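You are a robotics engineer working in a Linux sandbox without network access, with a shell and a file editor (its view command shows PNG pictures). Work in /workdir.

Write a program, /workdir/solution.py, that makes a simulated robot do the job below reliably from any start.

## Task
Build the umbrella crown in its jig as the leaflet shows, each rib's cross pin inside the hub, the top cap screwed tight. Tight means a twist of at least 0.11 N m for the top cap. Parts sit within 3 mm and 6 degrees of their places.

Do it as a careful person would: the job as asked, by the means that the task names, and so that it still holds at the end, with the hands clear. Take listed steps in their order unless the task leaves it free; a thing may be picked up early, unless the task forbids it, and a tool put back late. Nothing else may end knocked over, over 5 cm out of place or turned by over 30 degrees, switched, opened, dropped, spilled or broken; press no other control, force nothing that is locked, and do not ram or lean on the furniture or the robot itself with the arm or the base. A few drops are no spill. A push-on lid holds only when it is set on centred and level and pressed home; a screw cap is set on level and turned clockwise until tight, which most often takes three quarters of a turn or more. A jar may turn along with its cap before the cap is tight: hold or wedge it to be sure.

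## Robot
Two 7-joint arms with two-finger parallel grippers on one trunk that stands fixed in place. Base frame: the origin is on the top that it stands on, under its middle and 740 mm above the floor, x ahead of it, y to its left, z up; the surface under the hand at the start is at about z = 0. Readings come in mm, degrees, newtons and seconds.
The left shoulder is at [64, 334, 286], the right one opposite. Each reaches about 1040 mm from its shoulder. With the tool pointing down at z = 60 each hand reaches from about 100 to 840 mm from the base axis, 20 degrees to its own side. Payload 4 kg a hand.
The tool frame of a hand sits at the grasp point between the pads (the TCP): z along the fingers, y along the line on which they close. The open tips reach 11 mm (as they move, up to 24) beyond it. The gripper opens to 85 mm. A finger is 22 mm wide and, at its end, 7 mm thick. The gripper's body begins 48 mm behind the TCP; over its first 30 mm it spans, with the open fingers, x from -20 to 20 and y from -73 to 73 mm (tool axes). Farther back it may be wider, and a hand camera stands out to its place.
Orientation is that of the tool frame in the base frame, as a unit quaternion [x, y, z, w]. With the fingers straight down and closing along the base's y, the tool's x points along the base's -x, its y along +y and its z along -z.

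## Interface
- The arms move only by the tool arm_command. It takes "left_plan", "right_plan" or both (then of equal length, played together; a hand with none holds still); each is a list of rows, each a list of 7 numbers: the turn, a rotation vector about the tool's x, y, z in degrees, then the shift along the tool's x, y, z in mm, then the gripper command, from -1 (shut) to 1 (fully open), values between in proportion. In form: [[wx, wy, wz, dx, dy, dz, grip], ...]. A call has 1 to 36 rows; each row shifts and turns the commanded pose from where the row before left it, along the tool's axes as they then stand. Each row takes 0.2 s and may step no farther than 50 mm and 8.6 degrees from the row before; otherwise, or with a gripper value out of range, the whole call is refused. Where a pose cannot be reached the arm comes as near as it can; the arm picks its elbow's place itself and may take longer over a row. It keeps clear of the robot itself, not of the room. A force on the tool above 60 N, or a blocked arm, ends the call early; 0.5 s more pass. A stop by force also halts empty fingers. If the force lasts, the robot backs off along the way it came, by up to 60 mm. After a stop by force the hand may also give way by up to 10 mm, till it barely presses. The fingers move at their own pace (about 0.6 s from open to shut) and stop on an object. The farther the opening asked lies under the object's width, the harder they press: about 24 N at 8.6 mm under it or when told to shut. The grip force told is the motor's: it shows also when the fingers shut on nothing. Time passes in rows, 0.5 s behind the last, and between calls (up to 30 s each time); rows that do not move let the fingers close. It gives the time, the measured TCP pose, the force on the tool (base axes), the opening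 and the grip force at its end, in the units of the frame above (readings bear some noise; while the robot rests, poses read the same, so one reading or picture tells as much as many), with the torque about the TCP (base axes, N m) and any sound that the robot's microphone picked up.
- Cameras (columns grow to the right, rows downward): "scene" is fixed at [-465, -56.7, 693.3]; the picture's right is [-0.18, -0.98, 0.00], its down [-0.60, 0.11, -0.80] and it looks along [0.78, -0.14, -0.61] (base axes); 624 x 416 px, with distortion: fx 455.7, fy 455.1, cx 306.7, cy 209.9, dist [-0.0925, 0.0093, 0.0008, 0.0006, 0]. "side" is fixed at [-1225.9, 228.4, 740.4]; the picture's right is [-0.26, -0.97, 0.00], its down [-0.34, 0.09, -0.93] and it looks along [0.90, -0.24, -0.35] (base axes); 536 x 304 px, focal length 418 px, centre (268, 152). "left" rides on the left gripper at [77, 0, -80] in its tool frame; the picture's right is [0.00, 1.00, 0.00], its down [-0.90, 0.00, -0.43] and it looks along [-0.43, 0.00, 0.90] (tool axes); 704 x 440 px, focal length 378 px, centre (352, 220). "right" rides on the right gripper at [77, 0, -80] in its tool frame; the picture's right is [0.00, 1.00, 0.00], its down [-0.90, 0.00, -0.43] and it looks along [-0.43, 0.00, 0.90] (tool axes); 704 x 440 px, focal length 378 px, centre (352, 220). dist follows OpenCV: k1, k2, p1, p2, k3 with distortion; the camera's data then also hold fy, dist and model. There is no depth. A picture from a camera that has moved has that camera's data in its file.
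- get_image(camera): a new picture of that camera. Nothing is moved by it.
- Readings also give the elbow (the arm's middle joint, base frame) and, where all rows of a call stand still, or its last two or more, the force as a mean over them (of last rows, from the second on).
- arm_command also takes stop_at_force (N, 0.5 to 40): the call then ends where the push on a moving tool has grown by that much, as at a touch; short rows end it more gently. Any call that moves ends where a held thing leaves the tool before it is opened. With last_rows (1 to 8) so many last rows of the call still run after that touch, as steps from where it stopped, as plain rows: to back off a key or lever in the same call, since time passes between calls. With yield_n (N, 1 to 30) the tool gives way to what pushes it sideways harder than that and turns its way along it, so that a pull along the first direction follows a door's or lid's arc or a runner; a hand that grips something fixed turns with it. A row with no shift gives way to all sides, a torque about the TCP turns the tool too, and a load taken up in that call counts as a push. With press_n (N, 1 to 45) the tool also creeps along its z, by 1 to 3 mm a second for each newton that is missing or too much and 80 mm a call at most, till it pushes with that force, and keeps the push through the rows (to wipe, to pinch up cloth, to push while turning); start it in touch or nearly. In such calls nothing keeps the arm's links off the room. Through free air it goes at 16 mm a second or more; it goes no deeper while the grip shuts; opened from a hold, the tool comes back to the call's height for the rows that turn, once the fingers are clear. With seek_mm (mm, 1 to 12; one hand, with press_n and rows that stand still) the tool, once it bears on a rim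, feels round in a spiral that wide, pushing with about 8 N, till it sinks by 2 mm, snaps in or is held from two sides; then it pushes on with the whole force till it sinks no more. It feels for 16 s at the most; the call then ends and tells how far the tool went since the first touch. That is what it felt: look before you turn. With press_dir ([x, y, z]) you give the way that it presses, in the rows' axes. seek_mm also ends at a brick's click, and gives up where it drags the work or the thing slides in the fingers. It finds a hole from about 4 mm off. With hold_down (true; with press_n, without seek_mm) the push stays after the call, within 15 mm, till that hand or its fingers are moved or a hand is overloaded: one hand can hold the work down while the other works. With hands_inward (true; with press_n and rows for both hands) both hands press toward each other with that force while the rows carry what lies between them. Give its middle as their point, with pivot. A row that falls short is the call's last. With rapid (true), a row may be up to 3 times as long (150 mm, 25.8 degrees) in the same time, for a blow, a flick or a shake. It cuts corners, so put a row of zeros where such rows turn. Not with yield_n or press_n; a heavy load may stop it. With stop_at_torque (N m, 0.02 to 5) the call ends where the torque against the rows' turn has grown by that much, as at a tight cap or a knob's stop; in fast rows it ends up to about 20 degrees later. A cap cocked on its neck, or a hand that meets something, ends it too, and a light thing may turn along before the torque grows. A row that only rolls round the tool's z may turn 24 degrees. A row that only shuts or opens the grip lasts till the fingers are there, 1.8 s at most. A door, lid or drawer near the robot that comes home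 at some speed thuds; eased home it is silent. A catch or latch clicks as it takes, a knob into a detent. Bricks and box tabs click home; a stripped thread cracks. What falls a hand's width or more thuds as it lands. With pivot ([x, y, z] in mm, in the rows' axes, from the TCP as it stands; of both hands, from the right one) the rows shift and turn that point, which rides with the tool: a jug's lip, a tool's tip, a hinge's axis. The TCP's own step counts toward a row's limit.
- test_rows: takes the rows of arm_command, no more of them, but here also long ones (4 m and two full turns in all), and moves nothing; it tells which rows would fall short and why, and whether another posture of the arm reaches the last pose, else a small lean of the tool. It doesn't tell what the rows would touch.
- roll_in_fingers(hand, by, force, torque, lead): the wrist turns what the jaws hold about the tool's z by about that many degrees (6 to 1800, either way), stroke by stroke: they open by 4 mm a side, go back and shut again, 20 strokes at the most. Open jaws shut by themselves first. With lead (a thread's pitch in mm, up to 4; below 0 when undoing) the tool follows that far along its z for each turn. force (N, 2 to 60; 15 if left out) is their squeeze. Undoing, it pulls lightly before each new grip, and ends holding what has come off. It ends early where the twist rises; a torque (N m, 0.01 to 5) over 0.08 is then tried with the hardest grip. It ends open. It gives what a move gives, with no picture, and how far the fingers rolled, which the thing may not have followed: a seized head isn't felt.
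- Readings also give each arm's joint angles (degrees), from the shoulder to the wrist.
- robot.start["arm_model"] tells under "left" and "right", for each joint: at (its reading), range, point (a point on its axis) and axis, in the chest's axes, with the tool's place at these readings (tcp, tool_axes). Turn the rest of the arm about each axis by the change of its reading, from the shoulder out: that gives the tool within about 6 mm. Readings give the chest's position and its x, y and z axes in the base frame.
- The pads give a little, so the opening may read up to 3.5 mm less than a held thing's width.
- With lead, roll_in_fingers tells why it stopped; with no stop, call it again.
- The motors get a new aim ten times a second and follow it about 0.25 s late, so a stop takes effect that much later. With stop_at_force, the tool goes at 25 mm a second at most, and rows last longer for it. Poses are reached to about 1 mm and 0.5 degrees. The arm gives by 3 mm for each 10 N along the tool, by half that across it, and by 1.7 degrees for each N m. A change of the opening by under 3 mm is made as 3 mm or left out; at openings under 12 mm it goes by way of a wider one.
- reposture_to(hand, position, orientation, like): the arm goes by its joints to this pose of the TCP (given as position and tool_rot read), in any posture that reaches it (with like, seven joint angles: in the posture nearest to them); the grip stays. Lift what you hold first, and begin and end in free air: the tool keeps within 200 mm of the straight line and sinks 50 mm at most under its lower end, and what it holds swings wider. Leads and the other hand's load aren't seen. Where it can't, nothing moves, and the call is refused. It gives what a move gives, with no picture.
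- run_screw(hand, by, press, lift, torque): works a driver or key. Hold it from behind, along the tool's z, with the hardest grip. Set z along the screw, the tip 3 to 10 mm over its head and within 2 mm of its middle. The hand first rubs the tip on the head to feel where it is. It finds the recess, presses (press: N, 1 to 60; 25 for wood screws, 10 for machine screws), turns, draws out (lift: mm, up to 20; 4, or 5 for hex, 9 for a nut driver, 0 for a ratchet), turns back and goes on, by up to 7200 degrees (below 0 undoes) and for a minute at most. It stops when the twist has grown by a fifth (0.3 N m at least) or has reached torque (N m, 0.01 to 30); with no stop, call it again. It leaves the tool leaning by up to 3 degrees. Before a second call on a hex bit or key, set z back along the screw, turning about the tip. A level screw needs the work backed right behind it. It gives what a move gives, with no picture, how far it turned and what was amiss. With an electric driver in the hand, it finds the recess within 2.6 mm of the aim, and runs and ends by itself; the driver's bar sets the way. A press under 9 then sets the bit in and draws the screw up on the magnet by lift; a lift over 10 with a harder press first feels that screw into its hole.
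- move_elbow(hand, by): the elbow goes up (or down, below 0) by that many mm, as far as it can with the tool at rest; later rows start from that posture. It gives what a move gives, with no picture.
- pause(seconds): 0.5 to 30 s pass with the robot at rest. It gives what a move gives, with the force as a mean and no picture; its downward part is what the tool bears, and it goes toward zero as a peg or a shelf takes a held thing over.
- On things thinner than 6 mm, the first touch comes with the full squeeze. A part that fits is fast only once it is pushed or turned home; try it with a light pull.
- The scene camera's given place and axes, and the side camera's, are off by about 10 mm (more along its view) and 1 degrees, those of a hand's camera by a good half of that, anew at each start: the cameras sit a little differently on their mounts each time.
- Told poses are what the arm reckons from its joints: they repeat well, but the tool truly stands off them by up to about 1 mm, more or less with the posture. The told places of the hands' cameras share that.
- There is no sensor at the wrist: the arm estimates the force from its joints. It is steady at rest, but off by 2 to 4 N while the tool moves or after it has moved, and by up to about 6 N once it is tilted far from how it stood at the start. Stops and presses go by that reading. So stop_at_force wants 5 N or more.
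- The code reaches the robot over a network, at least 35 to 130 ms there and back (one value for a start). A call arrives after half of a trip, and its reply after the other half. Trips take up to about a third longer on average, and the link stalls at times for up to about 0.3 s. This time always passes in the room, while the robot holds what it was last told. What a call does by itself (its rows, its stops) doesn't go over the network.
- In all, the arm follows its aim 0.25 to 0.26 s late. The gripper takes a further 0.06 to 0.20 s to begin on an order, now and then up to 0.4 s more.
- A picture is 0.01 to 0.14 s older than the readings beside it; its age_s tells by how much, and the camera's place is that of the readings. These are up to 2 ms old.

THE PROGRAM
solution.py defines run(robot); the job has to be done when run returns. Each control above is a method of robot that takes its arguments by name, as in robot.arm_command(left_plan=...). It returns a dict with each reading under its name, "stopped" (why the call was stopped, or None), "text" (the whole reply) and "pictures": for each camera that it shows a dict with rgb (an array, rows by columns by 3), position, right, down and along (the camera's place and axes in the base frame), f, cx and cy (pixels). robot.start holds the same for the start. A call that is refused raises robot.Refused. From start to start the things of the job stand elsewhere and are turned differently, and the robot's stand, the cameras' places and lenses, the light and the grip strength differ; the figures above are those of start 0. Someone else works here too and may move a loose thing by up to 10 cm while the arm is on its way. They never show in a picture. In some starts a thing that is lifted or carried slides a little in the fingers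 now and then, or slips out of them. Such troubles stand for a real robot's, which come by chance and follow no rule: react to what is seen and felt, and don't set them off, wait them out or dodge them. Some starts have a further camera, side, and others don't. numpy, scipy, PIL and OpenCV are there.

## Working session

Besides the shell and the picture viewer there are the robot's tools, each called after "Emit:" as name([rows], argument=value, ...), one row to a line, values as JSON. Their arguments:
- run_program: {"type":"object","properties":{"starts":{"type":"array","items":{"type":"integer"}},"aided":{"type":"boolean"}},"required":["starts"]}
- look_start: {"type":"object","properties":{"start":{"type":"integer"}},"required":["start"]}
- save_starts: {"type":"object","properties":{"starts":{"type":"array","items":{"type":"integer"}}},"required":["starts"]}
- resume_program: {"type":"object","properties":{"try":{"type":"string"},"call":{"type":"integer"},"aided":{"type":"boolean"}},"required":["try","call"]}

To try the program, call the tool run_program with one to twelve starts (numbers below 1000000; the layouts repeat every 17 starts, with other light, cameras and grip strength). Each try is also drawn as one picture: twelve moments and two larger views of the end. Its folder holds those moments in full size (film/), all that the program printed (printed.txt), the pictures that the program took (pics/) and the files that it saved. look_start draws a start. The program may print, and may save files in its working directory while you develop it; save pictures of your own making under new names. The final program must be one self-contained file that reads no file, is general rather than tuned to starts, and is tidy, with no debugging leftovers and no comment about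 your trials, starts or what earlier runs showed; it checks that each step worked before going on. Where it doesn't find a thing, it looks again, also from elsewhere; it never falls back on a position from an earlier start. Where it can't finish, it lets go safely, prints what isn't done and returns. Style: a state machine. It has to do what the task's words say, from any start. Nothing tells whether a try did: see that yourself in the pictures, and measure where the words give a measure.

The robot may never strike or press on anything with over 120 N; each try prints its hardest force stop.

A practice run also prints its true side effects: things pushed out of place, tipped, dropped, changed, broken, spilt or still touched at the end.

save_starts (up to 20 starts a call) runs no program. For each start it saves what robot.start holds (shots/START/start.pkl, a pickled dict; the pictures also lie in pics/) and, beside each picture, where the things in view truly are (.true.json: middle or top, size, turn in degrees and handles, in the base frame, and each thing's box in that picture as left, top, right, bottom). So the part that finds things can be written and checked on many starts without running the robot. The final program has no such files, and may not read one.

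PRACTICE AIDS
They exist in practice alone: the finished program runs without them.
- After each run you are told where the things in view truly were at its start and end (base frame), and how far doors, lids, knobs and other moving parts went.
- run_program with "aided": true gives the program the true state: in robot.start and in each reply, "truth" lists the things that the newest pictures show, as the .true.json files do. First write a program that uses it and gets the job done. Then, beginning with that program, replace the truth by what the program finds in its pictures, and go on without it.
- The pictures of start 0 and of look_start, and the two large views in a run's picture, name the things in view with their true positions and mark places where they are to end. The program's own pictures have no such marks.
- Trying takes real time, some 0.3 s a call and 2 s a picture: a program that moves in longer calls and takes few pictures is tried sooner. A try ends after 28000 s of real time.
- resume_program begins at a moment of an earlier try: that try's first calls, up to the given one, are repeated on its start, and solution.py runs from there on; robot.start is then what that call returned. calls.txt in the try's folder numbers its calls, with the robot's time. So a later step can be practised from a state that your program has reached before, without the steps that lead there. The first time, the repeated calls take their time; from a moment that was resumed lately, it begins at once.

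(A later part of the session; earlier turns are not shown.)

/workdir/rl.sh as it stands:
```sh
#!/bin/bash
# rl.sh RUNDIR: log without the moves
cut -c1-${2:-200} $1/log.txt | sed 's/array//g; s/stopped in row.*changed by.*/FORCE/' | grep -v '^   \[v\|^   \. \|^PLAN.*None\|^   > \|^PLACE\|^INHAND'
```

Emit:
run_program(starts=[396,397,398,399,400,401,403,404,405,406,407,408])

```text
start 396: the program ran to its end; ended at 879 s after 396 calls; force stops 0; side effects: none; picture: runs/049_start396/film.png
truly, at the start (base frame, mm): umbrella shaft middle [286.0, 300.0, 65.0], turned -112.0 degrees; black runner middle [219.0, 469.0, 16.0], turned 92.0 degrees; buffer spring middle [343.0, 229.0, 10.0], turned 11.0 degrees; slotted hub middle [395.0, 354.0, 10.0], turned 34.0 degrees; brass lock plate middle [174.0, 392.0, 5.0], turned -96.0 degrees; red washer middle [258.0, 230.0, 3.0], turned 129.0 degrees; umbrella rib middle [132.0, -104.0, 15.0], turned 30.0 degrees; umbrella rib middle [146.0, -131.0, 15.0], turned 28.0 degrees; umbrella rib middle [160.0, -157.0, 15.0], turned 29.0 degrees; umbrella rib middle [175.0, -183.0, 15.0], turned 30.0 degrees; umbrella rib middle [189.0, -210.0, 15.0], turned 29.0 degrees; umbrella rib middle [204.0, -236.0, 15.0], turned 28.0 degrees; top cap middle [118.0, 147.0, 9.0], turned 56.0 degrees; crown leaflet middle [504.0, 94.0, 133.0], turned -92.0 degrees; rib rest middle [164.0, -172.0, 6.0], turned -61.0 degrees; shaft stand middle [286.0, 300.0, 13.0], turned -112.0 degrees
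truly, at the end (base frame, mm): umbrella shaft middle [280.0, 105.0, 71.0], turned -153.0 degrees; black runner middle [280.0, 105.0, 50.0], turned 45.0 degrees; buffer spring middle [280.0, 105.0, 76.0], turned 9.0 degrees; slotted hub middle [280.0, 105.0, 98.0], turned -30.0 degrees; brass lock plate middle [280.0, 105.0, 113.0], turned -67.0 degrees; red washer middle [280.0, 105.0, 121.0], turned 148.0 degrees; umbrella rib middle [334.0, 73.0, 106.0], turned -30.0 degrees; umbrella rib middle [335.0, 136.0, 106.0], turned 30.0 degrees; umbrella rib middle [225.0, 74.0, 106.0], turned -150.0 degrees; umbrella rib middle [280.0, 168.0, 106.0], turned 90.0 degrees; umbrella rib middle [280.0, 42.0, 106.0], turned -90.0 degrees; umbrella rib middle [226.0, 137.0, 106.0], turned 150.0 degrees; top cap middle [280.0, 105.0, 132.0], turned 24.0 degrees; crown leaflet middle [504.0, 94.0, 133.0], turned -92.0 degrees; shaft stand middle [286.0, 300.0, 13.0], turned -112.0 degrees; rib rest middle [164.0, -172.0, 6.0], turned -61.0 degrees
The crown is built.

start 397: the program ran to its end; ended at 717 s after 347 calls; force stops 0; side effects: none; picture: runs/049_start397/film.png
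truly, at the start (base frame, mm): umbrella shaft middle [293.0, 408.0, 65.0], turned -125.0 degrees; black runner middle [413.0, 378.0, 16.0], turned -159.0 degrees; buffer spring middle [354.0, 339.0, 10.0], turned 27.0 degrees; slotted hub middle [418.0, 524.0, 10.0], turned -55.0 degrees; brass lock plate middle [524.0, 450.0, 5.0], turned -114.0 degrees; red washer middle [203.0, 354.0, 3.0], turned -109.0 degrees; umbrella rib middle [218.0, 20.0, 15.0], turned -14.0 degrees; umbrella rib middle [210.0, -9.0, 15.0], turned -16.0 degrees; umbrella rib middle [202.0, -38.0, 15.0], turned -15.0 degrees; umbrella rib middle [194.0, -67.0, 15.0], turned -14.0 degrees; umbrella rib middle [186.0, -96.0, 15.0], turned -15.0 degrees; umbrella rib middle [178.0, -125.0, 15.0], turned -16.0 degrees; top cap middle [394.0, 457.0, 9.0], turned -12.0 degrees; crown leaflet middle [612.0, 135.0, 133.0], turned -85.0 degrees; rib rest middle [194.0, -51.0, 6.0], turned -105.0 degrees; shaft stand middle [293.0, 408.0, 13.0], turned -125.0 degrees
truly, at the end (base frame, mm): umbrella shaft middle [330.0, 155.0, 71.0], turned -151.0 degrees; black runner middle [330.0, 155.0, 50.0], turned -178.0 degrees; buffer spring middle [330.0, 155.0, 76.0], turned 12.0 degrees; slotted hub middle [330.0, 155.0, 98.0], turned -88.0 degrees; brass lock plate middle [330.0, 155.0, 113.0], turned -126.0 degrees; red washer middle [330.0, 156.0, 121.0], turned -152.0 degrees; umbrella rib middle [330.0, 92.0, 106.0], turned -90.0 degrees; umbrella rib middle [384.0, 124.0, 106.0], turned -30.0 degrees; umbrella rib middle [384.0, 187.0, 106.0], turned 29.0 degrees; umbrella rib middle [329.0, 219.0, 106.0], turned 89.0 degrees; umbrella rib middle [274.0, 123.0, 106.0], turned -150.0 degrees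; umbrella rib middle [274.0, 188.0, 106.0], turned 150.0 degrees; top cap middle [329.0, 156.0, 132.0], turned -79.0 degrees; crown leaflet middle [612.0, 135.0, 133.0], turned -85.0 degrees; rib rest middle [194.0, -51.0, 6.0], turned -105.0 degrees; shaft stand middle [293.0, 408.0, 13.0], turned -125.0 degrees
The crown is built.

start 398: the program ran to its end; ended at 901 s after 422 calls; force stops 0; side effects: none; picture: runs/049_start398/film.png
truly, at the start (base frame, mm): umbrella shaft middle [336.0, 318.0, 65.0], turned -86.0 degrees; black runner middle [47.0, 454.0, 16.0], turned -167.0 degrees; buffer spring middle [445.0, 203.0, 10.0], turned -53.0 degrees; slotted hub middle [487.0, 338.0, 10.0], turned -115.0 degrees; brass lock plate middle [325.0, 226.0, 5.0], turned -165.0 degrees; red washer middle [128.0, 204.0, 3.0], turned 48.0 degrees; umbrella rib middle [244.0, -51.0, 15.0], turned -14.0 degrees; umbrella rib middle [236.0, -80.0, 15.0], turned -16.0 degrees; umbrella rib middle [228.0, -109.0, 15.0], turned -15.0 degrees; umbrella rib middle [220.0, -137.0, 15.0], turned -14.0 degrees; umbrella rib middle [212.0, -166.0, 15.0], turned -15.0 degrees; umbrella rib middle [204.0, -195.0, 15.0], turned -16.0 degrees; top cap middle [145.0, 77.0, 9.0], turned -169.0 degrees; crown leaflet middle [576.0, 75.0, 133.0], turned -89.0 degrees; rib rest middle [220.0, -122.0, 6.0], turned -105.0 degrees; shaft stand middle [336.0, 318.0, 13.0], turned -86.0 degrees
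truly, at the end (base frame, mm): umbrella shaft middle [280.0, 105.0, 71.0], turned -91.0 degrees; black runner middle [280.0, 105.0, 50.0], turned 73.0 degrees; slotted hub middle [280.0, 105.0, 98.0], turned -148.0 degrees; brass lock plate middle [280.0, 105.0, 113.0], turned -111.0 degrees; umbrella rib middle [336.0, 137.0, 106.0], turned 30.0 degrees; umbrella rib middle [280.0, 168.0, 106.0], turned 90.0 degrees; umbrella rib middle [226.0, 136.0, 106.0], turned 150.0 degrees; umbrella rib middle [336.0, 73.0, 106.0], turned -30.0 degrees; umbrella rib middle [226.0, 73.0, 106.0], turned -151.0 degrees; umbrella rib middle [280.0, 41.0, 106.0], turned -91.0 degrees; top cap middle [281.0, 105.0, 132.0], turned 8.0 degrees; shaft stand middle [336.0, 318.0, 13.0], turned -86.0 degrees; crown leaflet middle [576.0, 75.0, 133.0], turned -89.0 degrees; rib rest middle [220.0, -122.0, 6.0], turned -105.0 degrees
The crown is built.

start 399: the program ran to its end; ended at 788 s after 363 calls; force stops 0; side effects: none; picture: runs/049_start399/film.png
truly, at the start (base frame, mm): umbrella shaft middle [359.0, 304.0, 65.0], turned -82.0 degrees; black runner middle [153.0, 304.0, 16.0], turned -23.0 degrees; buffer spring middle [136.0, 195.0, 10.0], turned -27.0 degrees; slotted hub middle [181.0, 53.0, 10.0], turned -117.0 degrees; brass lock plate middle [193.0, 584.0, 5.0], turned -13.0 degrees; red washer middle [433.0, 526.0, 3.0], turned 65.0 degrees; umbrella rib middle [270.0, -14.0, 15.0], turned 11.0 degrees; umbrella rib middle [275.0, -44.0, 15.0], turned 9.0 degrees; umbrella rib middle [280.0, -73.0, 15.0], turned 10.0 degrees; umbrella rib middle [285.0, -103.0, 15.0], turned 11.0 degrees; umbrella rib middle [290.0, -132.0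, 15.0], turned 10.0 degrees; umbrella rib middle [295.0, -162.0, 15.0], turned 9.0 degrees; top cap middle [336.0, 407.0, 9.0], turned -158.0 degrees; crown leaflet middle [532.0, 175.0, 133.0], turned -90.0 degrees; rib rest middle [279.0, -88.0, 6.0], turned -80.0 degrees; white tip middle [461.0, 809.0, 15.0], turned to -5.0 degrees (shut 0.0, open 90.0)
truly, at the end (base frame, mm): umbrella shaft middle [280.0, 155.0, 71.0], turned -94.0 degrees; black runner middle [280.0, 155.0, 50.0], turned 20.0 degrees; buffer spring middle [280.0, 155.0, 76.0], turned -9.0 degrees; slotted hub middle [280.0, 155.0, 98.0], turned -91.0 degrees; brass lock plate middle [280.0, 155.0, 113.0], turned -88.0 degrees; red washer middle [280.0, 155.0, 121.0], turned 34.0 degrees; umbrella rib middle [226.0, 187.0, 106.0], turned 150.0 degrees; umbrella rib middle [281.0, 218.0, 106.0], turned 90.0 degrees; umbrella rib middle [335.0, 186.0, 106.0], turned 30.0 degrees; umbrella rib middle [225.0, 124.0, 106.0], turned -150.0 degrees; umbrella rib middle [280.0, 92.0, 106.0], turned -90.0 degrees; umbrella rib middle [334.0, 123.0, 106.0], turned -30.0 degrees; top cap middle [280.0, 155.0, 132.0], turned 134.0 degrees; crown leaflet middle [532.0, 175.0, 133.0], turned -90.0 degrees; shaft stand middle [359.0, 304.0, 13.0], turned -82.0 degrees; rib rest middle [279.0, -88.0, 6.0], turned -80.0 degrees
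truly, parts that move: white tip turns from 0 (shut) to 90 (open) degrees: -5 at the start, -5 to -5 on the way, -5 at the end
The crown is built.

start 400: the program ran to its end; ended at 863 s after 393 calls; force stops 0; side effects: none; picture: runs/049_start400/film.png
truly, at the start (base frame, mm): umbrella shaft middle [292.0, 297.0, 65.0], turned -124.0 degrees; black runner middle [210.0, 390.0, 16.0], turned -103.0 degrees; buffer spring middle [373.0, 455.0, 10.0], turned 134.0 degrees; slotted hub middle [196.0, 170.0, 10.0], turned -29.0 degrees; brass lock plate middle [455.0, 133.0, 5.0], turned 145.0 degrees; red washer middle [350.0, 542.0, 3.0], turned -74.0 degrees; umbrella rib middle [277.0, -67.0, 15.0], turned 31.0 degrees; umbrella rib middle [292.0, -93.0, 15.0], turned 29.0 degrees; umbrella rib middle [307.0, -119.0, 15.0], turned 30.0 degrees; umbrella rib middle [322.0, -145.0, 15.0], turned 32.0 degrees; umbrella rib middle [337.0, -171.0, 15.0], turned 30.0 degrees; umbrella rib middle [352.0, -197.0, 15.0], turned 29.0 degrees; top cap middle [207.0, 308.0, 9.0], turned 50.0 degrees; crown leaflet middle [617.0, 74.0, 133.0], turned -86.0 degrees; rib rest middle [311.0, -134.0, 6.0], turned -60.0 degrees; shaft stand middle [292.0, 297.0, 13.0], turned -124.0 degrees
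truly, at the end (base frame, mm): umbrella shaft middle [330.0, 105.0, 71.0], turned -153.0 degrees; black runner middle [330.0, 105.0, 50.0], turned -165.0 degrees; slotted hub middle [330.0, 105.0, 98.0], turned -30.0 degrees; brass lock plate middle [330.0, 105.0, 113.0], turned -124.0 degrees; umbrella rib middle [386.0, 72.0, 106.0], turned -30.0 degrees; umbrella rib middle [385.0, 136.0, 106.0], turned 30.0 degrees; umbrella rib middle [330.0, 168.0, 106.0], turned 90.0 degrees; umbrella rib middle [276.0, 137.0, 106.0], turned 150.0 degrees; umbrella rib middle [276.0, 74.0, 106.0], turned -150.0 degrees; umbrella rib middle [330.0, 42.0, 106.0], turned -90.0 degrees; top cap middle [330.0, 105.0, 132.0], turned 12.0 degrees; shaft stand middle [292.0, 297.0, 13.0], turned -124.0 degrees; crown leaflet middle [617.0, 74.0, 133.0], turned -86.0 degrees; rib rest middle [311.0, -134.0, 6.0], turned -60.0 degrees
The crown is built.

start 401: the program ran to its end; ended at 722 s after 364 calls; force stops 0; side effects: none; picture: runs/049_start401/film.png
truly, at the start (base frame, mm): umbrella shaft middle [266.0, 317.0, 65.0], turned -124.0 degrees; black runner middle [421.0, 508.0, 16.0], turned -153.0 degrees; buffer spring middle [92.0, 406.0, 10.0], turned -75.0 degrees; slotted hub middle [375.0, 208.0, 10.0], turned 115.0 degrees; brass lock plate middle [177.0, 332.0, 5.0], turned 137.0 degrees; red washer middle [511.0, 383.0, 3.0], turned -137.0 degrees; umbrella rib middle [330.0, -71.0, 15.0], turned -23.0 degrees; umbrella rib middle [318.0, -98.0, 15.0], turned -25.0 degrees; umbrella rib middle [305.0, -125.0, 15.0], turned -24.0 degrees; umbrella rib middle [293.0, -153.0, 15.0], turned -23.0 degrees; umbrella rib middle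 [281.0, -180.0, 15.0], turned -24.0 degrees; umbrella rib middle [268.0, -208.0, 15.0], turned -25.0 degrees; top cap middle [350.0, 386.0, 9.0], turned -20.0 degrees; crown leaflet middle [550.0, 117.0, 133.0], turned -92.0 degrees; rib rest middle [296.0, -138.0, 6.0], turned -114.0 degrees; white tip middle [460.0, 760.0, 15.0], turned to -5.0 degrees (shut 0.0, open 90.0)
truly, at the end (base frame, mm): umbrella shaft middle [280.0, 105.0, 71.0], turned -154.0 degrees; black runner middle [280.0, 105.0, 50.0], turned 161.0 degrees; buffer spring middle [280.0, 105.0, 76.0], turned -73.0 degrees; slotted hub middle [280.0, 105.0, 98.0], turned 89.0 degrees; brass lock plate middle [280.0, 105.0, 113.0], turned 128.0 degrees; red washer middle [280.0, 105.0, 121.0], turned -153.0 degrees; umbrella rib middle [335.0, 136.0, 106.0], turned 30.0 degrees; umbrella rib middle [279.0, 42.0, 106.0], turned -90.0 degrees; umbrella rib middle [226.0, 137.0, 106.0], turned 150.0 degrees; umbrella rib middle [334.0, 73.0, 106.0], turned -30.0 degrees; umbrella rib middle [280.0, 168.0, 106.0], turned 90.0 degrees; umbrella rib middle [225.0, 74.0, 106.0], turned -150.0 degrees; top cap middle [280.0, 105.0, 132.0], turned -85.0 degrees; crown leaflet middle [550.0, 117.0, 133.0], turned -92.0 degrees; shaft stand middle [266.0, 317.0, 13.0], turned -124.0 degrees; rib rest middle [296.0, -138.0, 6.0], turned -114.0 degrees
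truly, parts that move: white tip turns from 0 (shut) to 90 (open) degrees: -5 at the start, -5 to -5 on the way, -5 at the end
The crown is built.

start 403: the program ran to its end; ended at 792 s after 352 calls; force stops 0; side effects: none; picture: runs/049_start403/film.png
truly, at the start (base frame, mm): umbrella shaft middle [359.0, 249.0, 65.0], turned -111.0 degrees; black runner middle [293.0, 235.0, 16.0], turned 69.0 degrees; buffer spring middle [260.0, 304.0, 10.0], turned -104.0 degrees; slotted hub middle [235.0, 1.0, 10.0], turned 34.0 degrees; brass lock plate middle [438.0, 238.0, 5.0], turned -68.0 degrees; red washer middle [88.0, 87.0, 3.0], turned 7.0 degrees; umbrella rib middle [280.0, -87.0, 15.0], turned -19.0 degrees; umbrella rib middle [270.0, -115.0, 15.0], turned -21.0 degrees; umbrella rib middle [260.0, -143.0, 15.0], turned -20.0 degrees; umbrella rib middle [250.0, -171.0, 15.0], turned -18.0 degrees; umbrella rib middle [239.0, -199.0, 15.0], turned -20.0 degrees; umbrella rib middle [229.0, -228.0, 15.0], turned -21.0 degrees; top cap middle [324.0, 423.0, 9.0], turned 124.0 degrees; crown leaflet middle [604.0, 133.0, 133.0], turned -85.0 degrees; shaft stand middle [359.0, 249.0, 13.0], turned -111.0 degrees; rib rest middle [251.0, -156.0, 6.0], turned -110.0 degrees
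truly, at the end (base frame, mm): umbrella shaft middle [330.0, 105.0, 71.0], turned -93.0 degrees; black runner middle [330.0, 105.0, 50.0], turned 59.0 degrees; buffer spring middle [330.0, 105.0, 76.0], turned -89.0 degrees; slotted hub middle [330.0, 105.0, 98.0], turned 30.0 degrees; brass lock plate middle [330.0, 105.0, 113.0], turned -71.0 degrees; red washer middle [330.0, 105.0, 121.0], turned -6.0 degrees; umbrella rib middle [385.0, 136.0, 106.0], turned 30.0 degrees; umbrella rib middle [330.0, 168.0, 106.0], turned 90.0 degrees; umbrella rib middle [275.0, 74.0, 106.0], turned -150.0 degrees; umbrella rib middle [276.0, 137.0, 106.0], turned 150.0 degrees; umbrella rib middle [330.0, 42.0, 106.0], turned -90.0 degrees; umbrella rib middle [384.0, 73.0, 106.0], turned -30.0 degrees; top cap middle [330.0, 105.0, 132.0], turned 61.0 degrees; shaft stand middle [359.0, 249.0, 13.0], turned -111.0 degrees; crown leaflet middle [604.0, 133.0, 133.0], turned -85.0 degrees; rib rest middle [251.0, -156.0, 6.0], turned -110.0 degrees
The crown is built.

start 404: the program ran to its end; ended at 2691 s after 868 calls; force stops 0; side effects: none; picture: runs/049_start404/film.png
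truly, at the start (base frame, mm): umbrella shaft middle [302.0, 254.0, 65.0], turned -112.0 degrees; black runner middle [407.0, 219.0, 16.0], turned -124.0 degrees; buffer spring middle [127.0, 420.0, 10.0], turned -116.0 degrees; slotted hub middle [283.0, 448.0, 10.0], turned -131.0 degrees; brass lock plate middle [175.0, 170.0, 5.0], turned -82.0 degrees; red washer middle [258.0, 342.0, 3.0], turned 120.0 degrees; umbrella rib middle [260.0, -67.0, 15.0], turned 10.0 degrees; umbrella rib middle [265.0, -97.0, 15.0], turned 8.0 degrees; umbrella rib middle [270.0, -126.0, 15.0], turned 9.0 degrees; umbrella rib middle [275.0, -156.0, 15.0], turned 11.0 degrees; umbrella rib middle [280.0, -186.0, 15.0], turned 9.0 degrees; umbrella rib middle [284.0, -215.0, 15.0], turned 8.0 degrees; top cap middle [408.0, 276.0, 9.0], turned -17.0 degrees; crown leaflet middle [577.0, 97.0, 133.0], turned -96.0 degrees; rib rest middle [269.0, -142.0, 6.0], turned -81.0 degrees; shaft stand middle [302.0, 254.0, 13.0], turned -112.0 degrees
truly, at the end (base frame, mm): umbrella shaft middle [330.0, 105.0, 71.0], turned -90.0 degrees; black runner middle [330.0, 105.0, 50.0], turned -122.0 degrees; buffer spring middle [330.0, 105.0, 76.0], turned 176.0 degrees; slotted hub middle [330.0, 105.0, 98.0], turned -151.0 degrees; brass lock plate middle [329.0, 106.0, 113.0], turned -91.0 degrees; red washer middle [285.0, 160.0, 15.0], turned 179.0 degrees; umbrella rib middle [386.0, 137.0, 106.0], turned 30.0 degrees; umbrella rib middle [386.0, 73.0, 106.0], turned -30.0 degrees; umbrella rib middle [330.0, 168.0, 106.0], turned 91.0 degrees; umbrella rib middle [309.0, 72.0, 15.0], turned -93.0 degrees; umbrella rib middle [275.0, 74.0, 106.0], turned -150.0 degrees; umbrella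 rib middle [330.0, 41.0, 106.0], turned -90.0 degrees; top cap middle [408.0, 276.0, 9.0], turned -17.0 degrees; crown leaflet middle [577.0, 97.0, 133.0], turned -96.0 degrees
truly, parts that move: white tip turns from 0 (shut) to 90 (open) degrees: -5 at the start, -7 to -5 on the way, -5 at the end; white tip turns from 0 (shut) to 90 (open) degrees: -5 at the start, -5 to -5 on the way, -5 at the end; white tip turns from 0 (shut) to 90 (open) degrees: 8 at the start, 8 to 8 on the way, 8 at the end; white tip turns from 0 (shut) to 90 (open) degrees: 3 at the start, 3 to 3 on the way, 3 at the end
No washer is found that a hand can grip.
Not done: washer, cap

start 405: the program ran to its end; ended at 924 s after 426 calls; force stops 0; side effects: none; picture: runs/049_start405/film.png
truly, at the start (base frame, mm): umbrella shaft middle [421.0, 341.0, 65.0], turned -109.0 degrees; black runner middle [451.0, 215.0, 16.0], turned 173.0 degrees; buffer spring middle [384.0, 409.0, 10.0], turned 21.0 degrees; slotted hub middle [209.0, 141.0, 10.0], turned 156.0 degrees; brass lock plate middle [141.0, 535.0, 5.0], turned -73.0 degrees; red washer middle [321.0, 293.0, 3.0], turned 53.0 degrees; umbrella rib middle [153.0, -9.0, 15.0], turned 34.0 degrees; umbrella rib middle [170.0, -34.0, 15.0], turned 32.0 degrees; umbrella rib middle [186.0, -59.0, 15.0], turned 33.0 degrees; umbrella rib middle [202.0, -85.0, 15.0], turned 34.0 degrees; umbrella rib middle [218.0, -110.0, 15.0], turned 33.0 degrees; umbrella rib middle [235.0, -135.0, 15.0], turned 32.0 degrees; top cap middle [276.0, 341.0, 9.0], turned -80.0 degrees; shaft stand middle [421.0, 341.0, 13.0], turned -109.0 degrees; rib rest middle [191.0, -74.0, 6.0], turned -57.0 degrees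; crown leaflet middle [626.0, 255.0, 133.0], turned -88.0 degrees
truly, at the end (base frame, mm): umbrella shaft middle [330.0, 155.0, 71.0], turned -93.0 degrees; black runner middle [330.0, 155.0, 50.0], turned 173.0 degrees; buffer spring middle [330.0, 155.0, 76.0], turned 21.0 degrees; slotted hub middle [330.0, 155.0, 98.0], turned 149.0 degrees; brass lock plate middle [330.0, 155.0, 113.0], turned -99.0 degrees; red washer middle [330.0, 155.0, 120.0], turned 65.0 degrees; umbrella rib middle [385.0, 186.0, 106.0], turned 30.0 degrees; umbrella rib middle [330.0, 218.0, 106.0], turned 90.0 degrees; umbrella rib middle [275.0, 187.0, 106.0], turned 150.0 degrees; umbrella rib middle [275.0, 124.0, 106.0], turned -150.0 degrees; umbrella rib middle [329.0, 92.0, 106.0], turned -90.0 degrees; umbrella rib middle [384.0, 123.0, 106.0], turned -30.0 degrees; top cap middle [330.0, 155.0, 132.0], turned -117.0 degrees; shaft stand middle [421.0, 341.0, 13.0], turned -109.0 degrees; crown leaflet middle [626.0, 255.0, 133.0], turned -88.0 degrees; rib rest middle [191.0, -74.0, 6.0], turned -57.0 degrees
The crown is built.

start 406: the program ran to its end; ended at 711 s after 350 calls; force stops 0; side effects: none; picture: runs/049_start406/film.png
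truly, at the start (base frame, mm): umbrella shaft middle [297.0, 319.0, 65.0], turned -100.0 degrees; black runner middle [326.0, 398.0, 16.0], turned 63.0 degrees; buffer spring middle [421.0, 389.0, 10.0], turned 96.0 degrees; slotted hub middle [459.0, 5.0, 10.0], turned -145.0 degrees; brass lock plate middle [219.0, 529.0, 5.0], turned 121.0 degrees; red washer middle [268.0, 391.0, 3.0], turned -58.0 degrees; umbrella rib middle [222.0, 29.0, 15.0], turned -10.0 degrees; umbrella rib middle [216.0, -1.0, 15.0], turned -12.0 degrees; umbrella rib middle [210.0, -30.0, 15.0], turned -11.0 degrees; umbrella rib middle [204.0, -59.0, 15.0], turned -10.0 degrees; umbrella rib middle [198.0, -89.0, 15.0], turned -11.0 degrees; umbrella rib middle [192.0, -118.0, 15.0], turned -12.0 degrees; top cap middle [542.0, 420.0, 9.0], turned 119.0 degrees; crown leaflet middle [617.0, 74.0, 133.0], turned -91.0 degrees; rib rest middle [203.0, -44.0, 6.0], turned -101.0 degrees; shaft stand middle [297.0, 319.0, 13.0], turned -100.0 degrees
truly, at the end (base frame, mm): umbrella shaft middle [330.0, 155.0, 71.0], turned -93.0 degrees; black runner middle [330.0, 155.0, 50.0], turned 46.0 degrees; buffer spring middle [330.0, 155.0, 76.0], turned 82.0 degrees; slotted hub middle [330.0, 155.0, 98.0], turned -150.0 degrees; brass lock plate middle [330.0, 156.0, 113.0], turned 64.0 degrees; red washer middle [330.0, 156.0, 120.0], turned -90.0 degrees; umbrella rib middle [385.0, 186.0, 106.0], turned 30.0 degrees; umbrella rib middle [330.0, 218.0, 106.0], turned 90.0 degrees; umbrella rib middle [330.0, 92.0, 106.0], turned -90.0 degrees; umbrella rib middle [276.0, 187.0, 106.0], turned 150.0 degrees; umbrella rib middle [275.0, 124.0, 106.0], turned -150.0 degrees; umbrella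 rib middle [384.0, 123.0, 106.0], turned -30.0 degrees; top cap middle [330.0, 155.0, 132.0], turned 65.0 degrees; shaft stand middle [297.0, 319.0, 13.0], turned -100.0 degrees; crown leaflet middle [617.0, 74.0, 133.0], turned -91.0 degrees; rib rest middle [203.0, -44.0, 6.0], turned -101.0 degrees
The crown is built.

start 407: the program ran to its end; ended at 1057 s after 473 calls; force stops 0; side effects: none; picture: runs/049_start407/film.png
truly, at the start (base frame, mm): umbrella shaft middle [303.0, 396.0, 65.0], turned -69.0 degrees; black runner middle [380.0, 422.0, 16.0], turned -151.0 degrees; buffer spring middle [435.0, 219.0, 10.0], turned -160.0 degrees; slotted hub middle [55.0, 207.0, 10.0], turned -8.0 degrees; brass lock plate middle [337.0, 323.0, 5.0], turned 104.0 degrees; red washer middle [233.0, 423.0, 3.0], turned 51.0 degrees; umbrella rib middle [325.0, -29.0, 15.0], turned -33.0 degrees; umbrella rib middle [308.0, -53.0, 15.0], turned -35.0 degrees; umbrella rib middle [291.0, -78.0, 15.0], turned -34.0 degrees; umbrella rib middle [274.0, -103.0, 15.0], turned -33.0 degrees; umbrella rib middle [257.0, -128.0, 15.0], turned -34.0 degrees; umbrella rib middle [240.0, -153.0, 15.0], turned -35.0 degrees; top cap middle [197.0, 482.0, 9.0], turned -40.0 degrees; shaft stand middle [303.0, 396.0, 13.0], turned -69.0 degrees; white tip middle [511.0, 809.0, 15.0], turned to -5.0 degrees (shut 0.0, open 90.0); rib rest middle [279.0, -89.0, 6.0], turned -124.0 degrees
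truly, at the end (base frame, mm): umbrella shaft middle [330.0, 155.0, 71.0], turned -92.0 degrees; black runner middle [330.0, 155.0, 50.0], turned -179.0 degrees; slotted hub middle [330.0, 155.0, 98.0], turned 31.0 degrees; brass lock plate middle [330.0, 155.0, 113.0], turned 97.0 degrees; red washer middle [330.0, 155.0, 121.0], turned 26.0 degrees; umbrella rib middle [384.0, 187.0, 106.0], turned 29.0 degrees; umbrella rib middle [330.0, 219.0, 106.0], turned 89.0 degrees; umbrella rib middle [274.0, 188.0, 106.0], turned 150.0 degrees; umbrella rib middle [384.0, 124.0, 106.0], turned -30.0 degrees; umbrella rib middle [330.0, 92.0, 106.0], turned -90.0 degrees; umbrella rib middle [274.0, 123.0, 106.0], turned -150.0 degrees; top cap middle [330.0, 155.0, 132.0], turned -142.0 degrees; crown leaflet middle [605.0, 158.0, 133.0], turned -86.0 degrees; shaft stand middle [302.0, 396.0, 13.0], turned -69.0 degrees; rib rest middle [279.0, -89.0, 6.0], turned -124.0 degrees
truly, parts that move: white tip turns from 0 (shut) to 90 (open) degrees: -5 at the start, -5 to -5 on the way, -5 at the end
The crown is built.

start 408: the program ran to its end; ended at 1339 s after 107 calls; force stops 0; side effects: none; picture: runs/049_start408/film.png
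truly, at the start (base frame, mm): umbrella shaft middle [264.0, 81.0, 65.0], turned -23.0 degrees; black runner middle [6.0, -86.0, 16.0], turned -57.0 degrees; buffer spring middle [51.0, -170.0, 10.0], turned 46.0 degrees; slotted hub middle [198.0, -73.0, 10.0], turned -38.0 degrees; brass lock plate middle [218.0, 195.0, 5.0], turned 147.0 degrees; red washer middle [137.0, -112.0, 3.0], turned -130.0 degrees; umbrella rib middle [340.0, -332.0, 15.0], turned 53.0 degrees; umbrella rib middle [364.0, -350.0, 15.0], turned 51.0 degrees; umbrella rib middle [387.0, -369.0, 15.0], turned 52.0 degrees; umbrella rib middle [411.0, -387.0, 15.0], turned 54.0 degrees; umbrella rib middle [435.0, -406.0, 15.0], turned 52.0 degrees; umbrella rib middle [458.0, -424.0, 15.0], turned 51.0 degrees; top cap middle [171.0, -5.0, 9.0], turned 116.0 degrees; crown leaflet middle [564.0, -73.0, 133.0], turned -49.0 degrees; rib rest middle [397.0, -381.0, 6.0], turned -38.0 degrees; shaft stand middle [264.0, 81.0, 13.0], turned -23.0 degrees
truly, at the end (base frame, mm): umbrella shaft middle [336.0, -152.0, 71.0], turned -45.0 degrees; black runner middle [6.0, -86.0, 16.0], turned -57.0 degrees; buffer spring middle [51.0, -170.0, 10.0], turned 46.0 degrees; slotted hub middle [198.0, -73.0, 10.0], turned -38.0 degrees; brass lock plate middle [218.0, 195.0, 5.0], turned 147.0 degrees; red washer middle [137.0, -112.0, 3.0], turned -130.0 degrees; umbrella rib middle [340.0, -332.0, 15.0], turned 53.0 degrees; umbrella rib middle [364.0, -350.0, 15.0], turned 51.0 degrees; umbrella rib middle [387.0, -369.0, 15.0], turned 52.0 degrees; umbrella rib middle [411.0, -387.0, 15.0], turned 54.0 degrees; umbrella rib middle [435.0, -406.0, 15.0], turned 52.0 degrees; umbrella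 rib middle [458.0, -424.0, 15.0], turned 51.0 degrees; top cap middle [171.0, -5.0, 9.0], turned 116.0 degrees; rib rest middle [397.0, -381.0, 6.0], turned -38.0 degrees
Not done: runner, spring, hub, rib, rib, rib, rib, rib, rib, plate, washer, cap
```

```bash
cd /workdir && ./rl.sh runs/049_start408 220 | head -120
```

```text
TROUBLE a place is out of reach
CAL left [ 5.15  1.38 -0.23 -0.59 -0.31 -0.4 ] [ 336.05 -152.24    0.  ] 15.070957685575717 0.9661827516243765
SEEN (([ 501.05, -132.24,    0.  ]), 42.0) {'stand': [([264.0, 82.0], 0.78)], 'shaft': [([264.0, 82.0], 0.78)], 'runner': [([-33.0, -322.0], 0.06)], 'spring': [([49.0, -170.0], 0.4), ([217.0, 80.0], 0.08)], 'hub': [
STEP shaft 0
PLAN True ('left', ([264.32,  82.13,  92.4 ]), 38, 0, 25, 0, ([ 50.,   7.,   0., 113.,  -0.,  60.,  92.]))
REFIND [([264.8, 80.7, 6.0], 97.4, 0.42)]
PLAN True ('left', ([264.82,  80.69,  92.4 ]), 37, 0, 25, 0, ([ 50.,   7.,   0., 113.,  -0.,  60.,  92.]))
NEAR [-0.36  0.22  0.  ] 0.1 0.82
GRIP 8.8 [ 0.24 -0.11 -0.1 ]
SEAT shaft [ 0.3 -0.2  0.1] FORCE
CHECK shaft [-0.28  0.18  0.  ] -0.4 0.76 357
STEP runner 0
PLAN False ('right', ([ -39.98, -325.45,   47.89]), 30, 36, 41.6, 36, ([-159.,   26.,    0.,  125.,    6.,   65.,    5.]))
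WAY None
WAY None
WAY None
WAY None
WAY None
WAY None
WAY None
WAY None
WAY None
TROUBLE there is no free way for the hand
STEP runner 0
PLAN False ('right', ([ -40.75, -319.61,   47.89]), -15, 36, 41.6, 24, ([167.,  27.,   0., 122.,  -2.,  67.,  -1.]))
WAY None
WAY None
WAY None
WAY None
WAY None
WAY None
WAY None
WAY None
WAY None
TROUBLE there is no free way for the hand
STEP runner 0
PLAN False ('right', ([ -38.76, -316.16,   47.89]), -45, 36, 41.6, 24, ([145.,  25.,   0., 125.,  -7.,  65.,  -5.]))
WAY None
WAY None
WAY None
WAY None
WAY None
WAY None
WAY None
WAY None
WAY None
TROUBLE there is no free way for the hand
STEP runner 0
PLAN False ('right', ([ -44.13, -315.36,   46.24]), 150, 48, 41.6, 34, ([135.,  44., -30., 111.,   9.,  77., 158.]))
PLAN False ('right', ([ -40.48, -331.83,   46.24]), 55, 48, 31.6, 28, ([-137.,   38.,    0.,  118.,   10.,   72.,    5.]))
WAY None
WAY None
WAY None
WAY None
WAY None
WAY None
WAY None
WAY None
WAY None
TROUBLE there is no free way for the hand
STEP runner 0
PLAN False ('right', ([ -44.13, -315.36,   46.24]), 150, 48, 41.6, 34, ([135.,  44., -30., 111.,   9.,  77., 158.]))
PLAN False ('right', ([ -41.42, -315.93,   47.2 ]), 145, 42, 31.6, 32, ([131.,  37., -30., 118.,   7.,  71., 158.]))
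WAY None
WAY None
WAY None
WAY None
WAY None
WAY None
WAY None
WAY None
WAY None
TROUBLE there is no free way for the hand
STEP runner 0
PLAN False ('right', ([ -41.01, -321.6 ,   47.89]), -180, 36, 41.6, 35, ([-151.,   31.,   42.,  123.,  -12.,   69., -157.]))
PLAN False ('right', ([ -41.01, -321.6 ,   47.89]), -180, 36, 31.6, 35, ([-151.,   31.,   42.,  123.,  -12.,   69., -157.]))
WAY None
WAY None
WAY None
WAY None
WAY None
WAY None
WAY None
WAY None
WAY None
TROUBLE there is no free way for the hand
STEP runner 0
PLAN False ('right', ([ -42.15, -330.43,   46.24]), -135, 48, 41.6, 37, ([-125.,   41.,   30.,  117.,   -4.,   72., -156.]))
PLAN False ('right', ([ -40.9 , -327.96,   47.2 ]), -140, 42, 31.6, 35, ([-129.,   34.,   30.,  122.,   -3.,   68., -157.]))
WAY None
WAY None
WAY None
WAY None
WAY None
WAY None
WAY None
WAY None
WAY None
TROUBLE there is no free way for the hand
STEP runner 0
PLAN False ('right', ([ -39.98, -325.45,   47.89]), 30, 36, 41.6, 49, ([-159.,   26.,    0.,  125.,    6.,   65.,    5.]))
PLAN False ('right', ([ -38.6 , -310.29,   46.24]), 115, 48, 31.6, 39, ([ 156.,   44.,   42.,  119.,  -24.,   80., -159.]))
WAY None
WAY None
WAY None
WAY None
WAY None
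WAY None
WAY None
WAY None
WAY None
TROUBLE there is no free way for the hand
STEP runner 0
PLAN False ('right', ([ -39.98, -325.45,   47.89]), 30, 36, 41.6, 49, ([-159.,   26.,    0.,  125.,    6.,   65.,    5.]))
PLAN False ('right', ([ -37.59, -333.33,   46.24]), -110, 48, 31.6, 45, ([-103.,   39.,   30.,  123.,   -0.,   67., -155.]))
WAY None
WAY None
WAY None
WAY None
WAY None
```

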